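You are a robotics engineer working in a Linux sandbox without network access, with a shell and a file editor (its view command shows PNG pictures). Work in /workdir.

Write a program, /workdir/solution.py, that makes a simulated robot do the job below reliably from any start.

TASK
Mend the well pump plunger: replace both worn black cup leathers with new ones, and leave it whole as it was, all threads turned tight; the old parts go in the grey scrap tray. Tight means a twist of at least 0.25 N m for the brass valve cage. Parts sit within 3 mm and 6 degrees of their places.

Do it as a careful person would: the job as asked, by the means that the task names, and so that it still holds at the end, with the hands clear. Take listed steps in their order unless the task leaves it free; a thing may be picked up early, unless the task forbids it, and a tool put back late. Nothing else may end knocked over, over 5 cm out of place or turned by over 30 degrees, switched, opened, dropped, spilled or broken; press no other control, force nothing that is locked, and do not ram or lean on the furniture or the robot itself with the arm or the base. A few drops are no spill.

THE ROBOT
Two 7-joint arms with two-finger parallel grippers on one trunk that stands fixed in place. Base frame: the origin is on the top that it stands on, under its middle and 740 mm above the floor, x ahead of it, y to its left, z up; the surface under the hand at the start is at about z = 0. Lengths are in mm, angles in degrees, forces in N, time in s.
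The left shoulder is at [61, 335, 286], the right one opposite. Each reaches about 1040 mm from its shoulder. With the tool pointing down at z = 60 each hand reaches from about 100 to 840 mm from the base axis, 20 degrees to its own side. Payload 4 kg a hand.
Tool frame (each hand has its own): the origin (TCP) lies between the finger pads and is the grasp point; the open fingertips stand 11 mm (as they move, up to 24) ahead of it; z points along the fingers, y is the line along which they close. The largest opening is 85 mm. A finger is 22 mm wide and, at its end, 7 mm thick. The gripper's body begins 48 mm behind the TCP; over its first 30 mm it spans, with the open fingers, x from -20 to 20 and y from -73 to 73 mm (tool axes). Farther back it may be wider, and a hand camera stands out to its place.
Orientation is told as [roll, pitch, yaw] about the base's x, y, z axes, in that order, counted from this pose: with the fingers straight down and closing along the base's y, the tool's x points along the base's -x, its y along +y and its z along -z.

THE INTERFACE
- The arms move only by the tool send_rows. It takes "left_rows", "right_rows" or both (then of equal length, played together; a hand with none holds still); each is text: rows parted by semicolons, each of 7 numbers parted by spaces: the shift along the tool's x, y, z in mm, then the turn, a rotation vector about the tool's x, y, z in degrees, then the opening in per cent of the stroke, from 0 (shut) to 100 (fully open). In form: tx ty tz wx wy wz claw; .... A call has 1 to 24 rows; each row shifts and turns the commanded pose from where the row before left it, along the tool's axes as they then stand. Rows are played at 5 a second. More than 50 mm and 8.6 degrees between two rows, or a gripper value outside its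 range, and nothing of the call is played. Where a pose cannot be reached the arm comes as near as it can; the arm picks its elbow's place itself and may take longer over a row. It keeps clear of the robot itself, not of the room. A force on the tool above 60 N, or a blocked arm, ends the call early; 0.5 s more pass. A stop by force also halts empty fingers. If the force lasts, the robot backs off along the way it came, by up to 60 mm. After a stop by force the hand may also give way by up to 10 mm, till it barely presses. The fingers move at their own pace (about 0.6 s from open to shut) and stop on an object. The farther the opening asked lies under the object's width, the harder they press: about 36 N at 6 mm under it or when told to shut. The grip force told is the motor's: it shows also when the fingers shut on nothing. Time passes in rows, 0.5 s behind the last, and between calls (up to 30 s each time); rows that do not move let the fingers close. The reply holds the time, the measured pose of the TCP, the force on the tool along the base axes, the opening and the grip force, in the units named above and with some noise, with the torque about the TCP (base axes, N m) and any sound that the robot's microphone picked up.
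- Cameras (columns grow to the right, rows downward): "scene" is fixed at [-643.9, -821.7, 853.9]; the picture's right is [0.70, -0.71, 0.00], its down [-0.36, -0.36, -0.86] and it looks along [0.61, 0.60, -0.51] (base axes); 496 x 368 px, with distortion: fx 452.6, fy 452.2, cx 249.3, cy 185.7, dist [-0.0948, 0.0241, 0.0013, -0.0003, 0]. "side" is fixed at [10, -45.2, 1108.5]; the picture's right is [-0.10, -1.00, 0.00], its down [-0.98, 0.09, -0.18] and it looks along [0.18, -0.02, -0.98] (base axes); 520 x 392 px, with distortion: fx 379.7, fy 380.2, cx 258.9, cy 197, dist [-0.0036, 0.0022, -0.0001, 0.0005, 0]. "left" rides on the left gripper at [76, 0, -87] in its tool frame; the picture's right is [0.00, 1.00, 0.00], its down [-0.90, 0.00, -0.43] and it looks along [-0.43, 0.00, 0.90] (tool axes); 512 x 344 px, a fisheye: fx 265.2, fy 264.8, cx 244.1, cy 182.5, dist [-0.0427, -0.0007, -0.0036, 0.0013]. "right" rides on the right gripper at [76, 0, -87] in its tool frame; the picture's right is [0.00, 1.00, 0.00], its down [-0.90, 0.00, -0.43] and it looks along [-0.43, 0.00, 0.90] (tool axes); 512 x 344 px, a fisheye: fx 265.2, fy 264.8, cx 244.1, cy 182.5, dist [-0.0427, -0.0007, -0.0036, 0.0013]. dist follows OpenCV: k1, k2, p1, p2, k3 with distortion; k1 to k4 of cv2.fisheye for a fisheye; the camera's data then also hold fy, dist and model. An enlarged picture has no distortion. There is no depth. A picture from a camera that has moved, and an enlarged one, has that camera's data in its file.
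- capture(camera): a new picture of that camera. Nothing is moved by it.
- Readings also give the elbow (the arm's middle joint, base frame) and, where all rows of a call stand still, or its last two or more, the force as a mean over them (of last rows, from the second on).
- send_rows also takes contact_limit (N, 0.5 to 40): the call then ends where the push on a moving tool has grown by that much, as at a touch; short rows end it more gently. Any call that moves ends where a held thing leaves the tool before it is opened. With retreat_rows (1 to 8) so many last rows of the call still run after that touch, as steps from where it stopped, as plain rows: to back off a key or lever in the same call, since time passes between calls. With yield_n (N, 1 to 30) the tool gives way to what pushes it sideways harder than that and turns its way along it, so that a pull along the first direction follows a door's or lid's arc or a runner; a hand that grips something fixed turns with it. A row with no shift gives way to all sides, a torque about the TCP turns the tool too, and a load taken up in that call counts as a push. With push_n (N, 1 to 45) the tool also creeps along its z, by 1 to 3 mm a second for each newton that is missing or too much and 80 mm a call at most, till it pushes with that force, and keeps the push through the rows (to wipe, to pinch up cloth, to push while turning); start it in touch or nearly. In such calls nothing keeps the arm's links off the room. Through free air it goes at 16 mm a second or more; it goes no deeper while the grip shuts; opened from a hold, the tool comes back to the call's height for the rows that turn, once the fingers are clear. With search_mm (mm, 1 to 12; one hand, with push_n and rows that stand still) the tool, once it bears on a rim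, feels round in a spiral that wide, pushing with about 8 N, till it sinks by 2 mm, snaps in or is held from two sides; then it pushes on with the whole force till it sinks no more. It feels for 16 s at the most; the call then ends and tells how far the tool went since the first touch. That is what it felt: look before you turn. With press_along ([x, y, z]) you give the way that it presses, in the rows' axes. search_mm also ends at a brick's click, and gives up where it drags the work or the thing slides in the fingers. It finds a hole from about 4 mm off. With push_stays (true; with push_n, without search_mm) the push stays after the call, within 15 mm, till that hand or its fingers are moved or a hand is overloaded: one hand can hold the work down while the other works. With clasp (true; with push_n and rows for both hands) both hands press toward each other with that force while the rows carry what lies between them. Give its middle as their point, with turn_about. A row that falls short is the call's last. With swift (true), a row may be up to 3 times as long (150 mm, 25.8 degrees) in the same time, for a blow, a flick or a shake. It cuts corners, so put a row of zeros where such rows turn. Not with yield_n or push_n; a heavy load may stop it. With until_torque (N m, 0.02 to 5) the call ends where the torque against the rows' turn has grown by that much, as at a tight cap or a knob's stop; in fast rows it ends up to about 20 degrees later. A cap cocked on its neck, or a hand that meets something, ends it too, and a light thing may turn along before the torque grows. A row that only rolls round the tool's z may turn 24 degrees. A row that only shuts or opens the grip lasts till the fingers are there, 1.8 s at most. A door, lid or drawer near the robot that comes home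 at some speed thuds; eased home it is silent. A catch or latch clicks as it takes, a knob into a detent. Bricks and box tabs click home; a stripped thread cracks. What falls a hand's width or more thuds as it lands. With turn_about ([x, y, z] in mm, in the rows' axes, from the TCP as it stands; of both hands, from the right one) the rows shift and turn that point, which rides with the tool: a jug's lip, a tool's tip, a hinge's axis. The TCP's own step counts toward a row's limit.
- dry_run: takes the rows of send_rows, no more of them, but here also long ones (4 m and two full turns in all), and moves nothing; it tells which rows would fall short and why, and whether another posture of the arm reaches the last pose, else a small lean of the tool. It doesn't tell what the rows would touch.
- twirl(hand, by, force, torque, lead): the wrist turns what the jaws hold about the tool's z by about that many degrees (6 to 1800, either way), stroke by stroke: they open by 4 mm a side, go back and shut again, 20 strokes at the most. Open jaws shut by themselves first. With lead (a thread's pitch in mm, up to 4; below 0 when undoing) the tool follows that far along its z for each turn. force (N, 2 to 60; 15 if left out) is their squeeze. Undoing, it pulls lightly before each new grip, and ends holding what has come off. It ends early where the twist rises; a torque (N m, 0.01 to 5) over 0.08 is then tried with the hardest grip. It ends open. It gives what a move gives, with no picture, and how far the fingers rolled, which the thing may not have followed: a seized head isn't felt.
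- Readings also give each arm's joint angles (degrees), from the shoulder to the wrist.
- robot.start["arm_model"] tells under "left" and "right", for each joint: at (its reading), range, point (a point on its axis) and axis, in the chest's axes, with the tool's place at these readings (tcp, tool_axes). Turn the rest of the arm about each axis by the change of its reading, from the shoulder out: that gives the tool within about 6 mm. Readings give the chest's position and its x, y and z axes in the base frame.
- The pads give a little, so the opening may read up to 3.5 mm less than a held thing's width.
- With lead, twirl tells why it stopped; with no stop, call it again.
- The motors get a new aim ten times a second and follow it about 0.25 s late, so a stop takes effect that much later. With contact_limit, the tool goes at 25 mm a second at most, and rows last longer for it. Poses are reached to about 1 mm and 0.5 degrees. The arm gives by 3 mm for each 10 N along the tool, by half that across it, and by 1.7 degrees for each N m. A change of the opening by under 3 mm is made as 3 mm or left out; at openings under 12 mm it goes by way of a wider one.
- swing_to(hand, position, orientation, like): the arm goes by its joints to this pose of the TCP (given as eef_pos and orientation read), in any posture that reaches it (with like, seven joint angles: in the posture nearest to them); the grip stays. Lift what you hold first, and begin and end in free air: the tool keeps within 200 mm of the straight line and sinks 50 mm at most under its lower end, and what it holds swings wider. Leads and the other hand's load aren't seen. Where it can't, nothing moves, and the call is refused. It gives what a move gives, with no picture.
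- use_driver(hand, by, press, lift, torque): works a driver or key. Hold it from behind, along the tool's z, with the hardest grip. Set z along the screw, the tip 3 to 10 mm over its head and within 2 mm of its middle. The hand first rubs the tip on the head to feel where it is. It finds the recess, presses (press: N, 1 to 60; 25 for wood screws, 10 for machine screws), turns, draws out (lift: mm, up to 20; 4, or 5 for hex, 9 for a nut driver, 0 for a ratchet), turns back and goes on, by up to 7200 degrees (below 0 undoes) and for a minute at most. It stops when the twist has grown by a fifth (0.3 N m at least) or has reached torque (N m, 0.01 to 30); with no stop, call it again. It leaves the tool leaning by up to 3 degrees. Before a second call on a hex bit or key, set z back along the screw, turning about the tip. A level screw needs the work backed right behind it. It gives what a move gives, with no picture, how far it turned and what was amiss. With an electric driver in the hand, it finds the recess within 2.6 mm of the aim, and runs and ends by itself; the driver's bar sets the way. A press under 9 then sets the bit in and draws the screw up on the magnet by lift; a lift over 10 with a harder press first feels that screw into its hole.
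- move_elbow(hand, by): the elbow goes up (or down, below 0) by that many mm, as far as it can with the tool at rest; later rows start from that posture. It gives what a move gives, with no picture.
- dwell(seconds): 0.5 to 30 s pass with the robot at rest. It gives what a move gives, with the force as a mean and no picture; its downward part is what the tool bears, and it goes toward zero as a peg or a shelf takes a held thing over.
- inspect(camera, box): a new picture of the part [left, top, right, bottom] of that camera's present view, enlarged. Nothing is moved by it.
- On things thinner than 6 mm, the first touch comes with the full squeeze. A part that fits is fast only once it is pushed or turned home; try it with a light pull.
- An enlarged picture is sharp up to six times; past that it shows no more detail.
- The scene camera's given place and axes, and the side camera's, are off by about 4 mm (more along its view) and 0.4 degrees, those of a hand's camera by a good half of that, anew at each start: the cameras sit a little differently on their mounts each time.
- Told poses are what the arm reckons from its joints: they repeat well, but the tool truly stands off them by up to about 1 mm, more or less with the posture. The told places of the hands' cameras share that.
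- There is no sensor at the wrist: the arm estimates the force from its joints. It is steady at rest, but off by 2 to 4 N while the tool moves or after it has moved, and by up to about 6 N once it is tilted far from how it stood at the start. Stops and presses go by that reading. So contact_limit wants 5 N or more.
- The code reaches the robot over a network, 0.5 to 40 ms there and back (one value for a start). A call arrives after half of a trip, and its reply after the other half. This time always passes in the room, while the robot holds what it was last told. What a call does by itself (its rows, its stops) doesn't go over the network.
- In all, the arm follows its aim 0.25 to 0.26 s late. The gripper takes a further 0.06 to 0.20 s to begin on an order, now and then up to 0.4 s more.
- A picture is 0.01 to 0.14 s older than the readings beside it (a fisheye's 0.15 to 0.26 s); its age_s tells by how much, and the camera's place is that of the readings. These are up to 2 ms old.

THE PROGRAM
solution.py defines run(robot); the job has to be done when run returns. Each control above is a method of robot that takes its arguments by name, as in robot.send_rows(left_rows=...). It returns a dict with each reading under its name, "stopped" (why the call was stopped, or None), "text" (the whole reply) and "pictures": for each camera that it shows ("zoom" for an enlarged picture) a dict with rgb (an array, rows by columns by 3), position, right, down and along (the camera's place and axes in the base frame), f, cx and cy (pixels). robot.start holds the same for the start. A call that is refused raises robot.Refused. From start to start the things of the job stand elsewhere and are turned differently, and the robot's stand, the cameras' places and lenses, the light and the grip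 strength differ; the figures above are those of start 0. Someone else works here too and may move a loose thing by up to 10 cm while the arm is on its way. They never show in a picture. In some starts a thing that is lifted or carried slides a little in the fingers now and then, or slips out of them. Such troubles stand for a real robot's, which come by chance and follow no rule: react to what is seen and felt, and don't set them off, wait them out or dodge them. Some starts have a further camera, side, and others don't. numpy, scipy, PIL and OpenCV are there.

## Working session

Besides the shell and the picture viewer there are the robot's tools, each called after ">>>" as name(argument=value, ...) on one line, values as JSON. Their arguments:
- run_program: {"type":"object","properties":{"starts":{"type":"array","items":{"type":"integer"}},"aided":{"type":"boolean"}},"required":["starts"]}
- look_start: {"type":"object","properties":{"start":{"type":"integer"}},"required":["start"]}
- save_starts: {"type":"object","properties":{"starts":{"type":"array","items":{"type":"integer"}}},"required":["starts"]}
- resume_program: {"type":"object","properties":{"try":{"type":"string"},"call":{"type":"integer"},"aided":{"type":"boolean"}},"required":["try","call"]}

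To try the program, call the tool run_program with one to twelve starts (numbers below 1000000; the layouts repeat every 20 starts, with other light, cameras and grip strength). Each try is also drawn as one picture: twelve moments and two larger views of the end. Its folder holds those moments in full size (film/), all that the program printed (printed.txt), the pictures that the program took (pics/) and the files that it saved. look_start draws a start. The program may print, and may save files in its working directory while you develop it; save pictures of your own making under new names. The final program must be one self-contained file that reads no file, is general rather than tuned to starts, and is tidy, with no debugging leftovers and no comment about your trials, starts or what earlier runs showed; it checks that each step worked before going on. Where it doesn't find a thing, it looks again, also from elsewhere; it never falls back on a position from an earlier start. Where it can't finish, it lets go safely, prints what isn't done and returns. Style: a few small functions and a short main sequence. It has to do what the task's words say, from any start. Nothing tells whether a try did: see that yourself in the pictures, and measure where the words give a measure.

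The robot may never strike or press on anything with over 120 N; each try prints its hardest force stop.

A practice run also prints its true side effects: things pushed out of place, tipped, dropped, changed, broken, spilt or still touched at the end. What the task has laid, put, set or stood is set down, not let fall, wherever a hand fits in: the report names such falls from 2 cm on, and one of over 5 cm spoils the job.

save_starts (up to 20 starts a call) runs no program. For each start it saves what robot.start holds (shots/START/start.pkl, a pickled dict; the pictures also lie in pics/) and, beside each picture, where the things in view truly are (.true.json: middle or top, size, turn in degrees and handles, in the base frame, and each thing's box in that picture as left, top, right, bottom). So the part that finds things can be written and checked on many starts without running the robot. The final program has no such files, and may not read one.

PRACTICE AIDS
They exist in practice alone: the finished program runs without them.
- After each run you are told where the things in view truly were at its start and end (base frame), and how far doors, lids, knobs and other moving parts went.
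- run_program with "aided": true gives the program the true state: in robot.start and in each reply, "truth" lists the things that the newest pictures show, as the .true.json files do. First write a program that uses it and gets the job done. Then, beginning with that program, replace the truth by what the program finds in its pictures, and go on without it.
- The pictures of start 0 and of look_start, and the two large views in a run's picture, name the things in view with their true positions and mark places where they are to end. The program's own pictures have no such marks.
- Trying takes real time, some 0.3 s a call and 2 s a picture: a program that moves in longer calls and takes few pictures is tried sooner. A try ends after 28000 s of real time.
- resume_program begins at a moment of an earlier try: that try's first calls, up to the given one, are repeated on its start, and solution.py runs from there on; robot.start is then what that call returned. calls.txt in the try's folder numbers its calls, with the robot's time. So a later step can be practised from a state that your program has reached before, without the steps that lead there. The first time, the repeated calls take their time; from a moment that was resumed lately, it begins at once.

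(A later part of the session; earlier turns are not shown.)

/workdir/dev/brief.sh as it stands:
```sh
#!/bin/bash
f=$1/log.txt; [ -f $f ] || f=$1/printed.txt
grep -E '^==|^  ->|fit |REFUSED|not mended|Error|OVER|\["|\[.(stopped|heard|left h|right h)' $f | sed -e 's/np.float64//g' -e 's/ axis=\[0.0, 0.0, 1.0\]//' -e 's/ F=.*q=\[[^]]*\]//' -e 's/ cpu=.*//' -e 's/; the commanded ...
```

>>> run_program(starts=[41,42,43,44,45,46,47,48], aided=true)

```text
start 41: the program ran to its end; ended at 739 s after 534 calls; force stops 0; side effects: none; picture: runs/012_start41/film.png
truly, at the start (base frame, mm): new tan cup leather middle [303.0, 208.0, 9.0], turned 93.0 degrees; bronze spacer middle [210.0, 50.0, 64.0], turned -90.0 degrees; new tan cup leather middle [382.0, 303.0, 9.0], turned -177.0 degrees; brass valve cage middle [210.0, 50.0, 109.0], turned -90.0 degrees; worn black cup leather middle [210.0, 50.0, 57.0], turned -90.0 degrees; worn black cup leather middle [210.0, 50.0, 84.0], turned -90.0 degrees; well scrap top [220.0, -200.0, 4.0], turned -90.0 degrees; pump plunger leaflet middle [554.0, 176.0, 133.0], turned -93.0 degrees; grey scrap tray middle [220.0, -200.0, 17.0], turned -90.0 degrees
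truly, at the end (base frame, mm): new tan cup leather middle [209.0, 51.0, 56.0], turned 78.0 degrees; bronze spacer middle [210.0, 50.0, 64.0], turned -92.0 degrees; new tan cup leather middle [210.0, 51.0, 84.0], turned 121.0 degrees; brass valve cage middle [210.0, 50.0, 109.0], turned -180.0 degrees; worn black cup leather middle [221.0, -236.0, 13.0], turned -47.0 degrees; worn black cup leather middle [222.0, -164.0, 13.0], turned -105.0 degrees; well scrap top [220.0, -200.0, 4.0], turned -90.0 degrees

start 42: the program ran to its end; ended at 688 s after 495 calls; force stops 0; side effects: none; picture: runs/012_start42/film.png
truly, at the start (base frame, mm): new tan cup leather middle [273.0, 188.0, 9.0], turned 3.0 degrees; bronze spacer middle [260.0, 50.0, 64.0], turned -90.0 degrees; new tan cup leather middle [110.0, 65.0, 9.0], turned 27.0 degrees; brass valve cage middle [260.0, 50.0, 109.0], turned -90.0 degrees; worn black cup leather middle [260.0, 50.0, 57.0], turned -90.0 degrees; worn black cup leather middle [260.0, 50.0, 84.0], turned -90.0 degrees; well scrap top [270.0, -200.0, 4.0], turned -90.0 degrees; pump plunger leaflet middle [543.0, 146.0, 133.0], turned -105.0 degrees; grey scrap tray middle [270.0, -200.0, 17.0], turned -90.0 degrees; pump cylinder middle [660.0, 500.0, 135.0], turned -90.0 degrees
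truly, at the end (base frame, mm): new tan cup leather middle [259.0, 51.0, 84.0], turned 2.0 degrees; bronze spacer middle [260.0, 51.0, 64.0], turned -112.0 degrees; new tan cup leather middle [260.0, 49.0, 56.0], turned -106.0 degrees; brass valve cage middle [260.0, 50.0, 109.0], turned -175.0 degrees; worn black cup leather middle [270.0, -239.0, 13.0], turned -45.0 degrees; worn black cup leather middle [270.0, -165.0, 13.0], turned -120.0 degrees; well scrap top [270.0, -200.0, 4.0], turned -90.0 degrees

start 43: the program ran to its end; ended at 647 s after 466 calls; force stops 0; side effects: none; picture: runs/012_start43/film.png
truly, at the start (base frame, mm): new tan cup leather middle [190.0, 284.0, 9.0], turned 123.0 degrees; bronze spacer middle [210.0, 0.0, 64.0], turned -90.0 degrees; new tan cup leather middle [142.0, 103.0, 9.0], turned -23.0 degrees; brass valve cage middle [210.0, 0.0, 109.0], turned -90.0 degrees; worn black cup leather middle [210.0, 0.0, 57.0], turned -90.0 degrees; worn black cup leather middle [210.0, 0.0, 84.0], turned -90.0 degrees; well scrap top [220.0, -250.0, 4.0], turned -90.0 degrees; pump cylinder middle [610.0, 450.0, 135.0], turned -90.0 degrees; pump plunger leaflet middle [497.0, 118.0, 133.0], turned -90.0 degrees; grey scrap tray middle [220.0, -250.0, 17.0], turned -90.0 degrees
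truly, at the end (base frame, mm): new tan cup leather middle [210.0, 0.0, 84.0], turned 107.0 degrees; bronze spacer middle [210.0, 1.0, 64.0], turned -148.0 degrees; new tan cup leather middle [210.0, 1.0, 56.0], turned 21.0 degrees; brass valve cage middle [210.0, 0.0, 109.0], turned 3.0 degrees; worn black cup leather middle [221.0, -289.0, 13.0], turned -48.0 degrees; worn black cup leather middle [219.0, -217.0, 13.0], turned -106.0 degrees; well scrap top [220.0, -250.0, 4.0], turned -90.0 degrees

start 44: the program ran to its end; ended at 321 s after 225 calls; force stops 0; side effects: none; picture: runs/012_start44/film.png
truly, at the start (base frame, mm): new tan cup leather middle [284.0, 335.0, 9.0], turned 140.0 degrees; bronze spacer middle [210.0, 0.0, 64.0], turned -90.0 degrees; new tan cup leather middle [162.0, 219.0, 9.0], turned 127.0 degrees; brass valve cage middle [210.0, 0.0, 109.0], turned -90.0 degrees; worn black cup leather middle [210.0, 0.0, 57.0], turned -90.0 degrees; worn black cup leather middle [210.0, 0.0, 84.0], turned -90.0 degrees; well scrap top [220.0, -250.0, 4.0], turned -90.0 degrees; pump plunger leaflet middle [472.0, -95.0, 133.0], turned -91.0 degrees; pump cylinder middle [610.0, 450.0, 135.0], turned -90.0 degrees
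truly, at the end (base frame, mm): new tan cup leather middle [284.0, 335.0, 9.0], turned 140.0 degrees; bronze spacer middle [210.0, 0.0, 64.0], turned -90.0 degrees; new tan cup leather middle [162.0, 219.0, 9.0], turned 127.0 degrees; brass valve cage middle [210.0, 0.0, 118.0], turned -84.0 degrees; worn black cup leather middle [210.0, 0.0, 57.0], turned -90.0 degrees; worn black cup leather middle [210.0, 0.0, 85.0], turned -90.0 degrees; well scrap top [220.0, -250.0, 4.0], turned -90.0 degrees
The plunger is not mended: the valve cage did not come off

start 45: the program ran to its end; ended at 604 s after 437 calls; force stops 0; side effects: none; picture: runs/012_start45/film.png
truly, at the start (base frame, mm): new tan cup leather middle [279.0, 109.0, 9.0], turned 3.0 degrees; bronze spacer middle [310.0, -50.0, 64.0], turned -90.0 degrees; new tan cup leather middle [140.0, 178.0, 9.0], turned 27.0 degrees; brass valve cage middle [310.0, -50.0, 109.0], turned -90.0 degrees; worn black cup leather middle [310.0, -50.0, 57.0], turned -90.0 degrees; worn black cup leather middle [310.0, -50.0, 84.0], turned -90.0 degrees; well scrap top [320.0, -300.0, 4.0], turned -90.0 degrees; pump plunger leaflet middle [571.0, -161.0, 133.0], turned -83.0 degrees; grey scrap tray middle [320.0, -300.0, 17.0], turned -90.0 degrees; pump cylinder middle [710.0, 400.0, 135.0], turned -90.0 degrees
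truly, at the end (base frame, mm): new tan cup leather middle [310.0, -50.0, 56.0], turned -86.0 degrees; bronze spacer middle [310.0, -49.0, 64.0], turned -76.0 degrees; new tan cup leather middle [310.0, -49.0, 84.0], turned -63.0 degrees; brass valve cage middle [310.0, -50.0, 109.0], turned -9.0 degrees; worn black cup leather middle [322.0, -331.0, 13.0], turned -47.0 degrees; worn black cup leather middle [319.0, -265.0, 13.0], turned -120.0 degrees; well scrap top [320.0, -300.0, 4.0], turned -90.0 degrees

start 46: the program ran to its end; ended at 738 s after 547 calls; force stops 0; side effects: none; picture: runs/012_start46/film.png
truly, at the start (base frame, mm): new tan cup leather middle [236.0, 105.0, 9.0], turned 5.0 degrees; bronze spacer middle [210.0, -50.0, 64.0], turned -90.0 degrees; new tan cup leather middle [118.0, 66.0, 9.0], turned -47.0 degrees; brass valve cage middle [210.0, -50.0, 109.0], turned -90.0 degrees; worn black cup leather middle [210.0, -50.0, 57.0], turned -90.0 degrees; worn black cup leather middle [210.0, -50.0, 84.0], turned -90.0 degrees; well scrap top [220.0, -300.0, 4.0], turned -90.0 degrees; pump plunger leaflet middle [526.0, -34.0, 133.0], turned -90.0 degrees; grey scrap tray middle [220.0, -300.0, 17.0], turned -90.0 degrees
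truly, at the end (base frame, mm): new tan cup leather middle [209.0, -50.0, 56.0], turned -70.0 degrees; bronze spacer middle [210.0, -50.0, 64.0], turned -91.0 degrees; new tan cup leather middle [210.0, -51.0, 84.0], turned -166.0 degrees; brass valve cage middle [210.0, -50.0, 109.0], turned -27.0 degrees; worn black cup leather middle [225.0, -335.0, 13.0], turned 103.0 degrees; worn black cup leather middle [221.0, -266.0, 13.0], turned -106.0 degrees; well scrap top [220.0, -301.0, 4.0], turned -90.0 degrees

start 47: the program ran to its end; ended at 701 s after 531 calls; force stops 0; side effects: none; picture: runs/012_start47/film.png
truly, at the start (base frame, mm): new tan cup leather middle [299.0, 141.0, 9.0], turned 88.0 degrees; bronze spacer middle [210.0, 50.0, 64.0], turned -90.0 degrees; new tan cup leather middle [67.0, 218.0, 9.0], turned 104.0 degrees; brass valve cage middle [210.0, 50.0, 109.0], turned -90.0 degrees; worn black cup leather middle [210.0, 50.0, 57.0], turned -90.0 degrees; worn black cup leather middle [210.0, 50.0, 84.0], turned -90.0 degrees; well scrap top [220.0, -200.0, 4.0], turned -90.0 degrees; pump plunger leaflet middle [570.0, -48.0, 133.0], turned -94.0 degrees; pump cylinder middle [610.0, 500.0, 135.0], turned -90.0 degrees; grey scrap tray middle [220.0, -200.0, 17.0], turned -90.0 degrees
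truly, at the end (base frame, mm): new tan cup leather middle [210.0, 49.0, 56.0], turned 87.0 degrees; bronze spacer middle [209.0, 50.0, 64.0], turned -91.0 degrees; new tan cup leather middle [210.0, 51.0, 84.0], turned 90.0 degrees; brass valve cage middle [210.0, 50.0, 109.0], turned -177.0 degrees; worn black cup leather middle [221.0, -239.0, 13.0], turned -48.0 degrees; worn black cup leather middle [221.0, -166.0, 13.0], turned -113.0 degrees; well scrap top [220.0, -201.0, 4.0], turned -90.0 degrees

start 48: the program ran to its end; ended at 661 s after 482 calls; force stops 0; side effects: none; picture: runs/012_start48/film.png
truly, at the start (base frame, mm): new tan cup leather middle [439.0, 181.0, 9.0], turned 87.0 degrees; bronze spacer middle [260.0, 50.0, 64.0], turned -90.0 degrees; new tan cup leather middle [278.0, 303.0, 9.0], turned -69.0 degrees; brass valve cage middle [260.0, 50.0, 109.0], turned -90.0 degrees; worn black cup leather middle [260.0, 50.0, 57.0], turned -90.0 degrees; worn black cup leather middle [260.0, 50.0, 84.0], turned -90.0 degrees; well scrap top [270.0, -200.0, 4.0], turned -90.0 degrees; pump plunger leaflet middle [544.0, -82.0, 133.0], turned -90.0 degrees; pump cylinder middle [660.0, 500.0, 135.0], turned -90.0 degrees; grey scrap tray middle [270.0, -200.0, 17.0], turned -90.0 degrees
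truly, at the end (base frame, mm): new tan cup leather middle [260.0, 50.0, 84.0], turned 27.0 degrees; bronze spacer middle [260.0, 51.0, 64.0], turned -165.0 degrees; new tan cup leather middle [259.0, 50.0, 56.0], turned 32.0 degrees; brass valve cage middle [260.0, 50.0, 109.0], turned 2.0 degrees; worn black cup leather middle [269.0, -238.0, 13.0], turned -47.0 degrees; worn black cup leather middle [269.0, -165.0, 13.0], turned -120.0 degrees; well scrap top [270.0, -200.0, 4.0], turned -90.0 degrees
```

```bash
cd /workdir; bash dev/brief.sh runs/012_start44 150 | grep -v 'fit \(vise\|scrap\|new\)' | tail -40; grep -E 'unscrew' runs/012_start44/log.txt | sed -e 's/ q=\[[^]]*\]//' | cut -c1-200 | tail -32
```

```text
       fit valve cage from [211.2, 1.9, 138.0] -> [210.9, 1.0, 138.0] yaw=-0.3 score=0.60 tint=[0.06, 0.62, 0.38]
  -> find found
== find scrap tray
  -> find found
       fit valve cage from [211.2, 1.9, 138.0] -> [211.9, 1.0, 139.7] yaw=-0.3 score=0.65 tint=[0.07, 0.63, 0.25]
       fit valve cage from [211.2, 1.9, 138.0] -> [208.5, -1.0, 139.8] yaw=0.3 score=0.52 tint=[0.19, 0.86, -0.77]
       fit valve cage from [211.2, 1.9, 138.0] -> [209.1, 1.3, 139.3] yaw=-1.1 score=0.55 tint=[0.13, 0.69, -0.26]
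  -> calibrate ([210.2, -0.03], [-1.81, 0.58, 1.59], [0.15, 0.12, 4.93])
== find new leather
  -> find found
== find new leather
  -> find found
       fit valve cage from [210.2, -0.0, 138.0] -> [211.5, -2.1, 140.6] yaw=-2.1 score=0.52 tint=[0.07, 0.66, 0.17]
       fit valve cage from [210.2, -0.0, 138.0] -> [207.9, 1.5, 139.8] yaw=-0.0 score=0.53 tint=[0.24, 1.05, -0.9]
       fit valve cage from [210.2, -0.0, 138.0] -> [208.2, -2.0, 140.1] yaw=0.8 score=0.50 tint=[0.13, 0.79, -0.63]
  -> calibrate ([209.61, -0.25], [-2.18, -1.08, 2.17], [0.16, 0.1, 4.67])
== move valve cage
  -> grasp ('left', 60, 0)
       fit valve cage from [209.6, -0.3, 138.0] -> [209.6, -0.3, 137.9] yaw=-0.0 score=0.64 tint=[0.14, 0.79, -0.67]
       fit valve cage from [209.6, -0.3, 137.9] -> [209.6, -0.2, 137.7] yaw=-178.5 score=0.66 tint=[0.08, 0.64, 0.08]
       fit valve cage from [209.6, -0.3, 137.7] -> [209.5, -0.3, 138.4] yaw=-178.2 score=0.64 tint=[0.08, 0.65, 0.03]
       fit valve cage from [209.6, -0.3, 138.4] -> [209.5, -0.3, 139.3] yaw=-177.0 score=0.66 tint=[0.08, 0.64, 0.1]
       fit valve cage from [209.6, -0.3, 139.3] -> [209.3, -0.3, 140.3] yaw=-176.4 score=0.64 tint=[0.07, 0.65, 0.11]
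       fit valve cage from [209.6, -0.3, 140.3] -> [209.3, -0.3, 141.2] yaw=-175.6 score=0.64 tint=[0.07, 0.64, 0.1]
       fit valve cage from [209.6, -0.3, 141.2] -> [208.7, -0.3, 140.7] yaw=-176.0 score=0.62 tint=[0.07, 0.64, 0.16]
       fit valve cage from [209.6, -0.3, 140.7] -> [209.4, -0.3, 142.9] yaw=-175.9 score=0.63 tint=[0.07, 0.64, 0.18]
       fit valve cage from [209.6, -0.3, 142.9] -> [208.5, -0.3, 142.8] yaw=-175.9 score=0.64 tint=[0.07, 0.64, 0.14]
       fit valve cage from [209.6, -0.3, 142.8] -> [209.2, -0.4, 144.7] yaw=-176.2 score=0.64 tint=[0.07, 0.64, 0.08]
       fit valve cage from [209.6, -0.3, 144.7] -> [208.5, -0.1, 144.8] yaw=-176.5 score=0.62 tint=[0.07, 0.63, 0.17]
       fit valve cage from [209.6, -0.3, 144.8] -> [209.4, 0.1, 146.0] yaw=-175.8 score=0.65 tint=[0.07, 0.65, 0.15]
       fit valve cage from [209.6, -0.3, 146.0] -> [208.2, -0.5, 144.6] yaw=-175.3 score=0.64 tint=[0.07, 0.64, 0.15]
       fit valve cage from [209.6, -0.3, 144.6] -> [209.0, -0.3, 145.7] yaw=-175.0 score=0.64 tint=[0.07, 0.65, 0.15]
       fit valve cage from [209.6, -0.3, 145.7] -> [208.2, 0.0, 144.9] yaw=-175.6 score=0.65 tint=[0.07, 0.65, 0.09]
       fit valve cage from [209.6, -0.3, 144.9] -> [209.1, 0.1, 146.0] yaw=-175.6 score=0.64 tint=[0.07, 0.64, 0.14]
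       fit valve cage from [209.6, -0.3, 146.0] -> [208.4, -0.2, 144.8] yaw=-175.1 score=0.63 tint=[0.07, 0.63, 0.16]
       fit valve cage from [209.6, -0.3, 144.8] -> [209.6, -0.3, 145.9] yaw=-173.9 score=0.64 tint=[0.07, 0.64, 0.13]
       fit valve cage from [209.6, -0.3, 145.9] -> [208.6, -0.3, 145.0] yaw=-173.9 score=0.61 tint=[0.07, 0.63, 0.23]
       fit valve cage from [209.6, -0.3, 145.0] -> [209.0, -0.1, 145.8] yaw=-174.1 score=0.64 tint=[0.07, 0.64, 0.19]
       fit valve cage from [209.6, -0.3, 145.8] -> [209.3, 0.1, 144.8] yaw=-173.2 score=0.63 tint=[0.07, 0.64, 0.12]
The plunger is not mended: the valve cage did not come off
 165 l go<unscrew<take              t=233.7 p=[209.8, -0.1, 155.6] o=[0.0, 0.0, -174.8] F=[0.3, -1.4, -2.7] M=[-0.04, -0.17, 0.08] w=26.0 
 166 l grip<release_cage<unscrew    t=234.7 p=[209.3, 0.2, 156.6] o=[0.0, 0.0, -175.3] F=[-0.2, 1.1, -1.0] M=[-0.22, -0.1, 0.03] w=44.4 
 169 l roll<grip_cage<unscrew       t=238.7 p=[210.1, 0.4, 156.5] o=[-0.2, -0.1, 4.3] F=[0.7, 0.3, -1.3] M=[-0.23, 0.06, 0.21] w=44.4 
 172 l grip<grip_cage<unscrew       t=241.6 p=[209.0, -0.6, 153.9] o=[0.0, 0.1, 5.1] F=[0.1, 2.5, 7.3] M=[-0.34, -0.08, 0.21] w=26.0 
 173 l roll<unscrew<take            t=244.6 p=[210.1, -0.4, 154.0] o=[-0.2, 0.1, -175.1] F=[1.2, 0.4, 3.6] M=[0.15, -0.22, 0.02] w=26.0 
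 174 l go<unscrew<take              t=245.3 p=[209.8, -0.5, 154.2] o=[-0.2, 0.3, -175.1] F=[2.6, -0.6, -3.0] M=[0.09, -0.3, 0.0] w=26.0 
 175 l grip<release_cage<unscrew    t=246.4 p=[208.6, -0.5, 155.2] o=[-0.2, -0.4, -175.1] F=[0.0, 0.7, -1.6] M=[0.03, -0.1, 0.12] w=44.4 
 178 l roll<grip_cage<unscrew       t=250.4 p=[209.9, -0.6, 156.3] o=[-0.2, 0.0, 4.0] F=[0.3, 1.1, -0.5] M=[-0.23, 0.08, 0.17] w=44.4 
 181 l grip<grip_cage<unscrew       t=253.3 p=[208.7, -0.5, 154.1] o=[0.0, 0.3, 4.7] F=[-0.1, 1.6, 7.2] M=[-0.18, 0.02, 0.09] w=26.0 
 182 l roll<unscrew<take            t=256.1 p=[210.4, -0.2, 154.1] o=[0.0, 0.0, -175.4] F=[3.8, 0.1, 2.7] M=[-0.15, -0.12, 0.0] w=26.0 
 183 l go<unscrew<take              t=256.8 p=[210.3, -0.1, 155.3] o=[-0.1, 0.2, -175.4] F=[4.7, -1.1, -4.2] M=[-0.19, -0.11, 0.0] w=26.0 
 184 l grip<release_cage<unscrew    t=258.6 p=[210.3, -0.1, 154.0] o=[-0.1, 0.2, -175.4] F=[0.0, 0.8, -1.3] M=[-0.23, -0.02, 0.1] w=44.4 
 187 l roll<grip_cage<unscrew       t=263.3 p=[207.5, 0.2, 156.1] o=[0.4, 0.2, 4.9] F=[-0.4, 1.4, -0.3] M=[-0.22, -0.05, 0.07] w=44.4 
 190 l grip<grip_cage<unscrew       t=267.0 p=[210.8, -0.7, 153.9] o=[0.0, -0.4, 4.9] F=[-0.1, 3.2, 6.3] M=[-0.1, -0.15, 0.05] w=26.0 
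 191 l roll<unscrew<take            t=269.7 p=[209.7, -0.6, 153.9] o=[0.0, -0.3, -175.2] F=[-2.1, 2.6, 5.1] M=[-0.16, 0.06, 0.01] w=26.0 
 192 l go<unscrew<take              t=270.4 p=[209.8, -0.1, 153.9] o=[0.2, -0.2, -175.2] F=[-2.1, 1.2, -3.0] M=[-0.2, 0.18, 0.07] w=26.0 
 193 l grip<release_cage<unscrew    t=271.4 p=[210.6, -1.0, 155.7] o=[0.2, 0.5, -175.2] F=[0.4, 1.2, -1.8] M=[-0.23, 0.03, -0.01] w=44.4 
 196 l roll<grip_cage<unscrew       t=275.3 p=[210.8, -0.7, 156.2] o=[-0.4, -0.3, 5.8] F=[0.6, 1.1, -1.4] M=[-0.09, 0.18, 0.09] w=44.4 
 199 l grip<grip_cage<unscrew       t=278.4 p=[209.0, -0.6, 153.9] o=[-0.1, 0.0, 6.5] F=[-2.4, 1.6, 6.8] M=[-0.24, 0.0, 0.07] w=26.0 
 200 l roll<unscrew<take            t=281.4 p=[211.0, -0.2, 154.0] o=[-0.2, 0.0, -173.4] F=[1.3, 1.6, 3.7] M=[-0.29, -0.05, 0.08] w=26.0 
 201 l go<unscrew<take              t=282.1 p=[210.6, -0.1, 155.0] o=[-0.1, 0.3, -173.4] F=[2.2, -0.2, -4.3] M=[-0.18, -0.25, -0.01] w=26.0 
 202 l grip<release_cage<unscrew    t=283.2 p=[209.0, -0.0, 155.9] o=[-0.2, -0.1, -173.4] F=[1.0, 0.4, -0.8] M=[-0.06, 0.07, 0.11] w=44.4 
 205 l roll<grip_cage<unscrew       t=287.4 p=[209.9, -0.2, 156.3] o=[0.0, -0.1, 6.1] F=[-0.3, 1.1, -0.2] M=[-0.24, 0.03, 0.07] w=44.4 
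 208 l grip<grip_cage<unscrew       t=290.5 p=[209.2, -0.2, 154.2] o=[-0.1, -0.2, 5.7] F=[-1.1, 2.6, 7.5] M=[0.0, -0.07, 0.1] w=26.0 
 209 l roll<unscrew<take            t=293.2 p=[209.9, -0.5, 154.2] o=[0.1, 0.0, -174.1] F=[0.5, 1.7, 7.1] M=[0.01, 0.03, 0.02] w=26.0 
 210 l go<unscrew<take              t=294.0 p=[209.5, 0.0, 154.6] o=[0.0, -0.2, -174.1] F=[1.1, -1.3, -3.1] M=[-0.19, -0.04, 0.01] w=26.0 
 211 l grip<release_cage<unscrew    t=295.1 p=[209.4, -0.2, 155.6] o=[0.0, -0.2, -174.1] F=[-0.7, 0.1, -0.3] M=[-0.09, -0.15, 0.01] w=44.4 
 214 l roll<grip_cage<unscrew       t=299.1 p=[209.2, -0.3, 156.1] o=[-0.1, -0.2, 5.8] F=[0.7, 0.1, -1.2] M=[-0.06, 0.24, 0.09] w=44.4 
 217 l grip<grip_cage<unscrew       t=302.2 p=[209.4, -0.7, 154.2] o=[0.1, 0.2, 5.9] F=[-1.3, 2.0, 5.4] M=[-0.42, -0.2, 0.04] w=26.0 
 218 l roll<unscrew<take            t=304.9 p=[209.7, -0.5, 154.3] o=[-0.1, -0.5, -173.9] F=[-0.4, 1.4, 5.8] M=[-0.19, -0.05, 0.19] w=26.0 
 219 l go<unscrew<take              t=305.7 p=[208.9, -0.1, 155.3] o=[0.0, 0.2, -174.0] F=[0.1, 0.4, -2.7] M=[-0.05, 0.03, 0.01] w=26.0 
 220 l grip<release_cage<unscrew    t=306.6 p=[209.1, -0.2, 156.7] o=[0.0, 0.2, -174.0] F=[0.3, 0.6, -0.1] M=[-0.04, -0.04, -0.05] w=44.4 
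```

```bash
cd /workdir && for s in 41 42 43 45 46 47 48; do echo "#### $s"; bash dev/brief.sh runs/012_start$s 170 | grep -E 'False|stopped|heard|twist_home|screw_on|REFUSED|== find|check_scrap' | grep -v 'lower<set_down' | cut -c1-200; done
```

```text
#### 41
== find vise
== find scrap tray
== find new leather
== find new leather
  -> set_down False
  -> twist_home (False, -0.02, -0.07, 25.9)
  -> twist_home (True, 0.76, 0.23, 26.4)
  -> screw_on True
== find scrap tray
  -> check_scrap [([221.6, -164.9, 21.0], True), ([221.3, -236.6, 21.0], True)]
#### 42
== find vise
== find scrap tray
== find new leather
== find new leather
  -> set_down False
  -> set_down False
  -> take False
== find spacer
  -> set_down False
  -> set_down False
 476 r roll<screw_on<fit_cage       t=665.8 p=[260.2, 49.9, 144.8] o=[0.0, 0.0, -23.1] ['stopped in row 5 (right hand): the torque grew by the amount asked
  -> twist_home (True, 0.44, -0.13, 26.0)
  -> screw_on True
== find scrap tray
  -> check_scrap [([270.1, -165.6, 21.0], True), ([269.7, -239.4, 21.0], True)]
#### 43
== find vise
== find scrap tray
== find new leather
== find new leather
 439 r roll<screw_on<fit_cage       t=617.6 p=[210.4, -0.2, 144.8] o=[-0.1, 0.0, -17.4] ['stopped in row 3 (right hand): the torque grew by the amount asked
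  -> twist_home (True, 0.62, 0.03, 26.0)
  -> screw_on True
== find scrap tray
  -> check_scrap [([220.1, -218.5, 21.0], True), ([221.3, -290.2, 21.0], True)]
#### 45
== find vise
== find scrap tray
== find new leather
== find new leather
 420 r roll<screw_on<fit_cage       t=583.0 p=[309.6, -50.0, 145.1] o=[0.0, -0.2, -39.0] ['stopped in row 5 (right hand): the torque grew by the amount asked
  -> twist_home (True, 0.54, 0.13, 26.0)
  -> screw_on True
== find scrap tray
  -> check_scrap [([317.8, -267.3, 21.0], True), ([320.4, -332.3, 21.0], True)]
#### 46
== find vise
== find scrap tray
== find new leather
== find new leather
  -> set_down False
  -> set_down False
 347 l roll<screw_on<fit_cage       t=451.6 p=[210.3, -49.7, 152.8] o=[0.0, -0.1, 120.7] ['stopped in row 10 (left hand): the torque grew by the amount asked
  -> twist_home (False, 0.04, -0.06, 26.0)
 412 l roll<screw_on<fit_cage       t=548.6 p=[209.7, -49.8, 148.2] o=[0.0, -0.2, 6.3] ['stopped in row 20 (left hand): the torque grew by the amount asked
  -> twist_home (False, 0.18, -0.12, 26.0)
 461 l roll<screw_on<fit_cage       t=625.6 p=[210.6, -49.8, 146.4] o=[0.0, 0.2, 149.6] ['stopped in row 6 (left hand): the torque grew by the amount asked
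  -> twist_home (False, -0.11, 0.09, 26.0)
 500 l roll<screw_on<fit_cage       t=674.9 p=[210.5, -50.0, 145.1] o=[0.0, 0.0, 125.9] ['stopped in row 17 (left hand): the torque grew by the amount asked
  -> twist_home (True, 0.54, 0.03, 26.5)
  -> screw_on True
== find scrap tray
  -> check_scrap [([221.1, -266.0, 21.0], True), ([225.5, -334.5, 21.0], True)]
#### 47
== find vise
== find scrap tray
== find new leather
== find new leather
  -> set_down False
  -> set_down False
  -> set_down False
  -> set_down False
  -> set_down False
  -> take False
== find new leather
  -> set_down False
 510 r roll<screw_on<fit_cage       t=677.4 p=[209.9, 50.5, 145.1] o=[0.0, -0.1, -23.2] ['stopped in row 3 (right hand): the torque grew by the amount asked
  -> twist_home (True, 0.75, 0.17, 26.0)
  -> screw_on True
== find scrap tray
  -> check_scrap [([220.4, -165.5, 21.0], True), ([220.7, -238.2, 21.0], True)]
#### 48
== find vise
== find scrap tray
== find new leather
== find new leather
  -> take False
== find new leather
 377 r roll<screw_on<fit_cage       t=499.1 p=[260.4, 50.1, 150.9] o=[0.1, 0.1, -119.1] ['stopped in row 14 (right hand): the torque grew by the amount asked
  -> twist_home (False, -0.05, -0.05, 26.0)
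 463 r roll<screw_on<fit_cage       t=639.1 p=[260.0, 50.1, 145.1] o=[0.1, 0.1, -86.6] ['stopped in row 19 (right hand): the torque grew by the amount asked
  -> twist_home (True, 0.71, 0.08, 26.4)
  -> screw_on True
== find scrap tray
  -> check_scrap [([268.0, -166.7, 21.0], True), ([268.6, -240.0, 21.0], True)]
```

```bash
cd /workdir && for s in 41 42 45 46 48; do echo "## $s"; grep -E 'unscrew' runs/012_start$s/log.txt | grep -E 'grip<grip_cage|roll<unscrew|go<unscrew' | sed -e 's/ q=\[[^]]*\]//' | cut -c1-160 | tail -7; done; grep -E 'TRUTH brass' runs/012_start44/log.txt | tail -22
```

```text
## 41
 186 l go<unscrew<take              t=256.4 p=[210.3, 49.5, 155.4] o=[-0.1, 0.2, 177.6] F=[2.3, 0.1, -4.0] M=[0.04, 0.04, -0.06] w=25.9 ['head pan, tilt: [0.7, 
 193 l grip<grip_cage<unscrew       t=264.5 p=[210.3, 49.3, 154.2] o=[-0.2, -0.4, -2.6] F=[0.6, 2.7, 5.9] M=[-0.24, 0.31, -0.07] w=25.9 ['head pan, tilt: [0.7, 
 194 l roll<unscrew<take            t=267.2 p=[210.4, 49.6, 154.1] o=[0.1, 0.0, 177.6] F=[-1.2, 1.8, 5.5] M=[-0.1, 0.19, 0.05] w=25.9 ['head pan, tilt: [0.7, 58
 195 l go<unscrew<take              t=268.0 p=[210.1, 49.4, 155.4] o=[0.1, 0.1, 177.5] F=[-0.3, -0.3, -3.6] M=[-0.06, 0.1, 0.03] w=25.9 ['head pan, tilt: [0.7, 
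 202 l grip<grip_cage<unscrew       t=276.0 p=[211.3, 49.2, 154.3] o=[0.1, -0.2, -2.3] F=[-0.7, 0.5, 3.6] M=[-0.01, -0.04, -0.03] w=25.9 ['head pan, tilt: [0.7,
 203 l roll<unscrew<take            t=278.8 p=[210.1, 49.6, 154.1] o=[0.0, -0.1, 177.5] F=[-2.7, 1.5, 2.6] M=[-0.36, 0.28, -0.07] w=25.9 ['head pan, tilt: [0.7,
 204 l go<unscrew<take              t=279.5 p=[210.9, 49.8, 156.7] o=[-0.1, 0.0, 177.5] F=[-0.5, 0.4, -3.7] M=[-0.39, 0.26, -0.05] w=25.9 ['head pan, tilt: [0.7
## 42
 132 l go<unscrew<take              t=184.5 p=[261.5, 49.9, 154.3] o=[0.0, 0.3, 174.8] F=[4.7, -0.1, -8.1] M=[-0.44, 0.08, 0.13] w=26.0 
 139 l grip<grip_cage<unscrew       t=192.7 p=[259.1, 50.2, 153.8] o=[0.3, 0.2, -5.5] F=[-1.0, 2.5, 7.7] M=[-0.26, -0.09, 0.04] w=26.0 
 140 l roll<unscrew<take            t=195.4 p=[261.2, 50.0, 154.1] o=[0.0, 0.1, 174.8] F=[4.2, 0.6, 3.8] M=[0.02, 0.13, -0.06] w=26.0 
 141 l go<unscrew<take              t=196.2 p=[261.0, 50.2, 155.5] o=[0.1, 0.3, 174.8] F=[3.8, -1.3, -4.2] M=[-0.13, 0.06, -0.1] w=26.0 
 148 l grip<grip_cage<unscrew       t=204.8 p=[259.8, 50.0, 153.9] o=[0.0, 0.0, -6.8] F=[-0.8, 1.6, 3.3] M=[-0.08, -0.02, -0.01] w=26.0 
 149 l roll<unscrew<take            t=207.5 p=[260.1, 49.8, 154.3] o=[-0.3, 0.7, 173.5] F=[1.8, 2.0, 0.9] M=[0.06, -0.21, 0.08] w=26.0 
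 150 l go<unscrew<take              t=208.2 p=[259.3, 49.9, 157.5] o=[0.1, -0.1, 173.5] F=[1.4, 0.9, -2.9] M=[-0.17, -0.07, 0.02] w=26.0 
## 45
 124 l go<unscrew<take              t=169.9 p=[309.5, -50.3, 153.1] o=[-0.4, 0.0, 179.0] F=[0.9, 0.7, -5.8] M=[-0.33, 0.15, -0.04] w=26.0 
 131 l grip<grip_cage<unscrew       t=178.8 p=[310.3, -49.9, 152.9] o=[0.2, 0.1, -0.9] F=[-0.2, -0.1, 1.8] M=[-0.17, -0.1, -0.03] w=26.0 
 132 l roll<unscrew<take            t=181.5 p=[309.3, -50.0, 154.0] o=[0.2, -0.2, 179.6] F=[-4.1, 1.3, 2.3] M=[-0.4, -0.13, -0.16] w=26.0 
 133 l go<unscrew<take              t=182.2 p=[309.2, -50.0, 154.0] o=[0.1, -0.1, 179.4] F=[-2.9, -0.7, -4.6] M=[-0.5, -0.18, -0.08] w=26.0 
 140 l grip<grip_cage<unscrew       t=191.7 p=[310.4, -50.1, 154.0] o=[-0.1, 0.0, -0.4] F=[-0.2, 0.1, 2.8] M=[0.03, 0.04, -0.14] w=26.0 
 141 l roll<unscrew<take            t=194.4 p=[309.8, -50.1, 154.3] o=[0.1, -0.4, 179.8] F=[-4.2, 1.2, 0.8] M=[-0.13, 0.17, -0.1] w=26.0 
 142 l go<unscrew<take              t=195.1 p=[310.6, -49.8, 156.9] o=[0.1, 0.4, 179.9] F=[-1.8, -0.6, -1.0] M=[-0.03, -0.19, -0.06] w=26.0 
## 46
 123 l go<unscrew<take              t=175.5 p=[212.1, -49.8, 153.0] o=[0.0, 0.1, 179.3] F=[6.0, 1.7, -5.8] M=[-0.48, -0.13, -0.14] w=26.0 
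 130 l grip<grip_cage<unscrew       t=183.8 p=[209.6, -49.8, 152.4] o=[0.0, 0.4, -1.1] F=[1.5, 1.6, 0.2] M=[-0.34, 0.39, -0.09] w=26.5 
 131 l roll<unscrew<take            t=186.5 p=[211.4, -49.6, 153.8] o=[0.2, 0.0, 179.2] F=[3.7, 1.0, -0.6] M=[-0.06, 0.1, -0.17] w=26.0 
 132 l go<unscrew<take              t=187.2 p=[211.3, -49.6, 153.8] o=[0.1, 0.1, 179.2] F=[4.9, -1.8, -10.3] M=[-0.1, 0.04, -0.1] w=26.0 
 139 l grip<grip_cage<unscrew       t=196.0 p=[209.5, -50.0, 154.0] o=[0.1, 0.0, -0.7] F=[0.7, 3.8, 3.2] M=[-0.34, 0.18, 0.01] w=26.0 
 140 l roll<unscrew<take            t=198.7 p=[210.2, -49.8, 154.3] o=[0.0, 0.4, 179.4] F=[4.6, 3.1, 3.5] M=[-0.2, 0.22, 0.11] w=26.0 
 141 l go<unscrew<take              t=199.4 p=[209.4, -49.9, 156.7] o=[0.0, 0.1, 179.1] F=[3.5, 4.1, -1.4] M=[-0.51, 0.25, -0.18] w=26.0 
## 48
 123 l go<unscrew<take              t=169.3 p=[260.6, 49.9, 153.3] o=[0.1, 0.1, -179.0] F=[2.9, 1.1, -2.1] M=[-0.26, -0.25, 0.12] w=26.0 
 130 l grip<grip_cage<unscrew       t=177.3 p=[258.0, 49.7, 153.2] o=[-0.1, 0.0, 0.6] F=[-0.3, 2.0, 6.7] M=[-0.17, 0.1, -0.04] w=26.0 
 131 l roll<unscrew<take            t=180.0 p=[261.6, 49.9, 154.3] o=[0.3, 0.5, -179.5] F=[2.8, 0.7, 5.0] M=[0.01, -0.48, -0.04] w=26.0 
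 132 l go<unscrew<take              t=180.8 p=[260.6, 49.9, 154.6] o=[0.1, 0.2, -179.4] F=[3.7, 0.0, -2.1] M=[-0.16, -0.56, 0.0] w=26.0 
 139 l grip<grip_cage<unscrew       t=188.9 p=[259.3, 49.6, 153.8] o=[0.0, 0.0, 1.0] F=[-0.9, 1.8, 5.0] M=[-0.36, -0.25, 0.08] w=26.0 
 140 l roll<unscrew<take            t=191.6 p=[260.4, 50.1, 153.9] o=[0.1, 0.0, -179.3] F=[1.5, 1.0, 3.9] M=[-0.13, -0.26, -0.09] w=26.0 
 141 l go<unscrew<take              t=192.6 p=[259.1, 49.7, 156.6] o=[-0.2, 0.0, -179.2] F=[0.4, 1.3, -0.8] M=[-0.36, -0.13, -0.09] w=26.0 
        TRUTH brass valve cage [([210.0, 0.0, 119.0], -85.0, 0)]
        TRUTH brass valve cage [([209.0, 0.0, 118.0], -85.0, 0)]
        TRUTH brass valve cage [([210.0, 0.0, 118.0], -85.0, 0)]
        TRUTH brass valve cage [([210.0, 0.0, 118.0], 95.0, 0)]
        TRUTH brass valve cage [([210.0, 0.0, 118.0], 95.0, 1)]
        TRUTH brass valve cage [([210.0, 0.0, 118.0], 95.0, 0)]
        TRUTH brass valve cage [([209.0, 0.0, 118.0], -85.0, 0)]
        TRUTH brass valve cage [([209.0, 0.0, 119.0], -85.0, 0)]
        TRUTH brass valve cage [([209.0, 0.0, 118.0], -85.0, 0)]
        TRUTH brass valve cage [([210.0, 0.0, 118.0], -85.0, 0)]
        TRUTH brass valve cage [([211.0, 0.0, 118.0], 94.0, 0)]
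        TRUTH brass valve cage [([211.0, 0.0, 118.0], 95.0, 0)]
        TRUTH brass valve cage [([211.0, 0.0, 118.0], 96.0, 0)]
        TRUTH brass valve cage [([209.0, 0.0, 118.0], -84.0, 0)]
        TRUTH brass valve cage [([209.0, 0.0, 119.0], -84.0, 0)]
        TRUTH brass valve cage [([210.0, 0.0, 118.0], -84.0, 0)]
        TRUTH brass valve cage [([209.0, 0.0, 118.0], -84.0, 0)]
        TRUTH brass valve cage [([211.0, 0.0, 118.0], 96.0, 0)]
        TRUTH brass valve cage [([210.0, 0.0, 118.0], 96.0, 0)]
        TRUTH brass valve cage [([210.0, 0.0, 118.0], -84.0, 0)]
        TRUTH brass valve cage [([210.0, 0.0, 119.0], -84.0, 0)]
        TRUTH brass valve cage [([210.0, 0.0, 118.0], -84.0, 0)]
```

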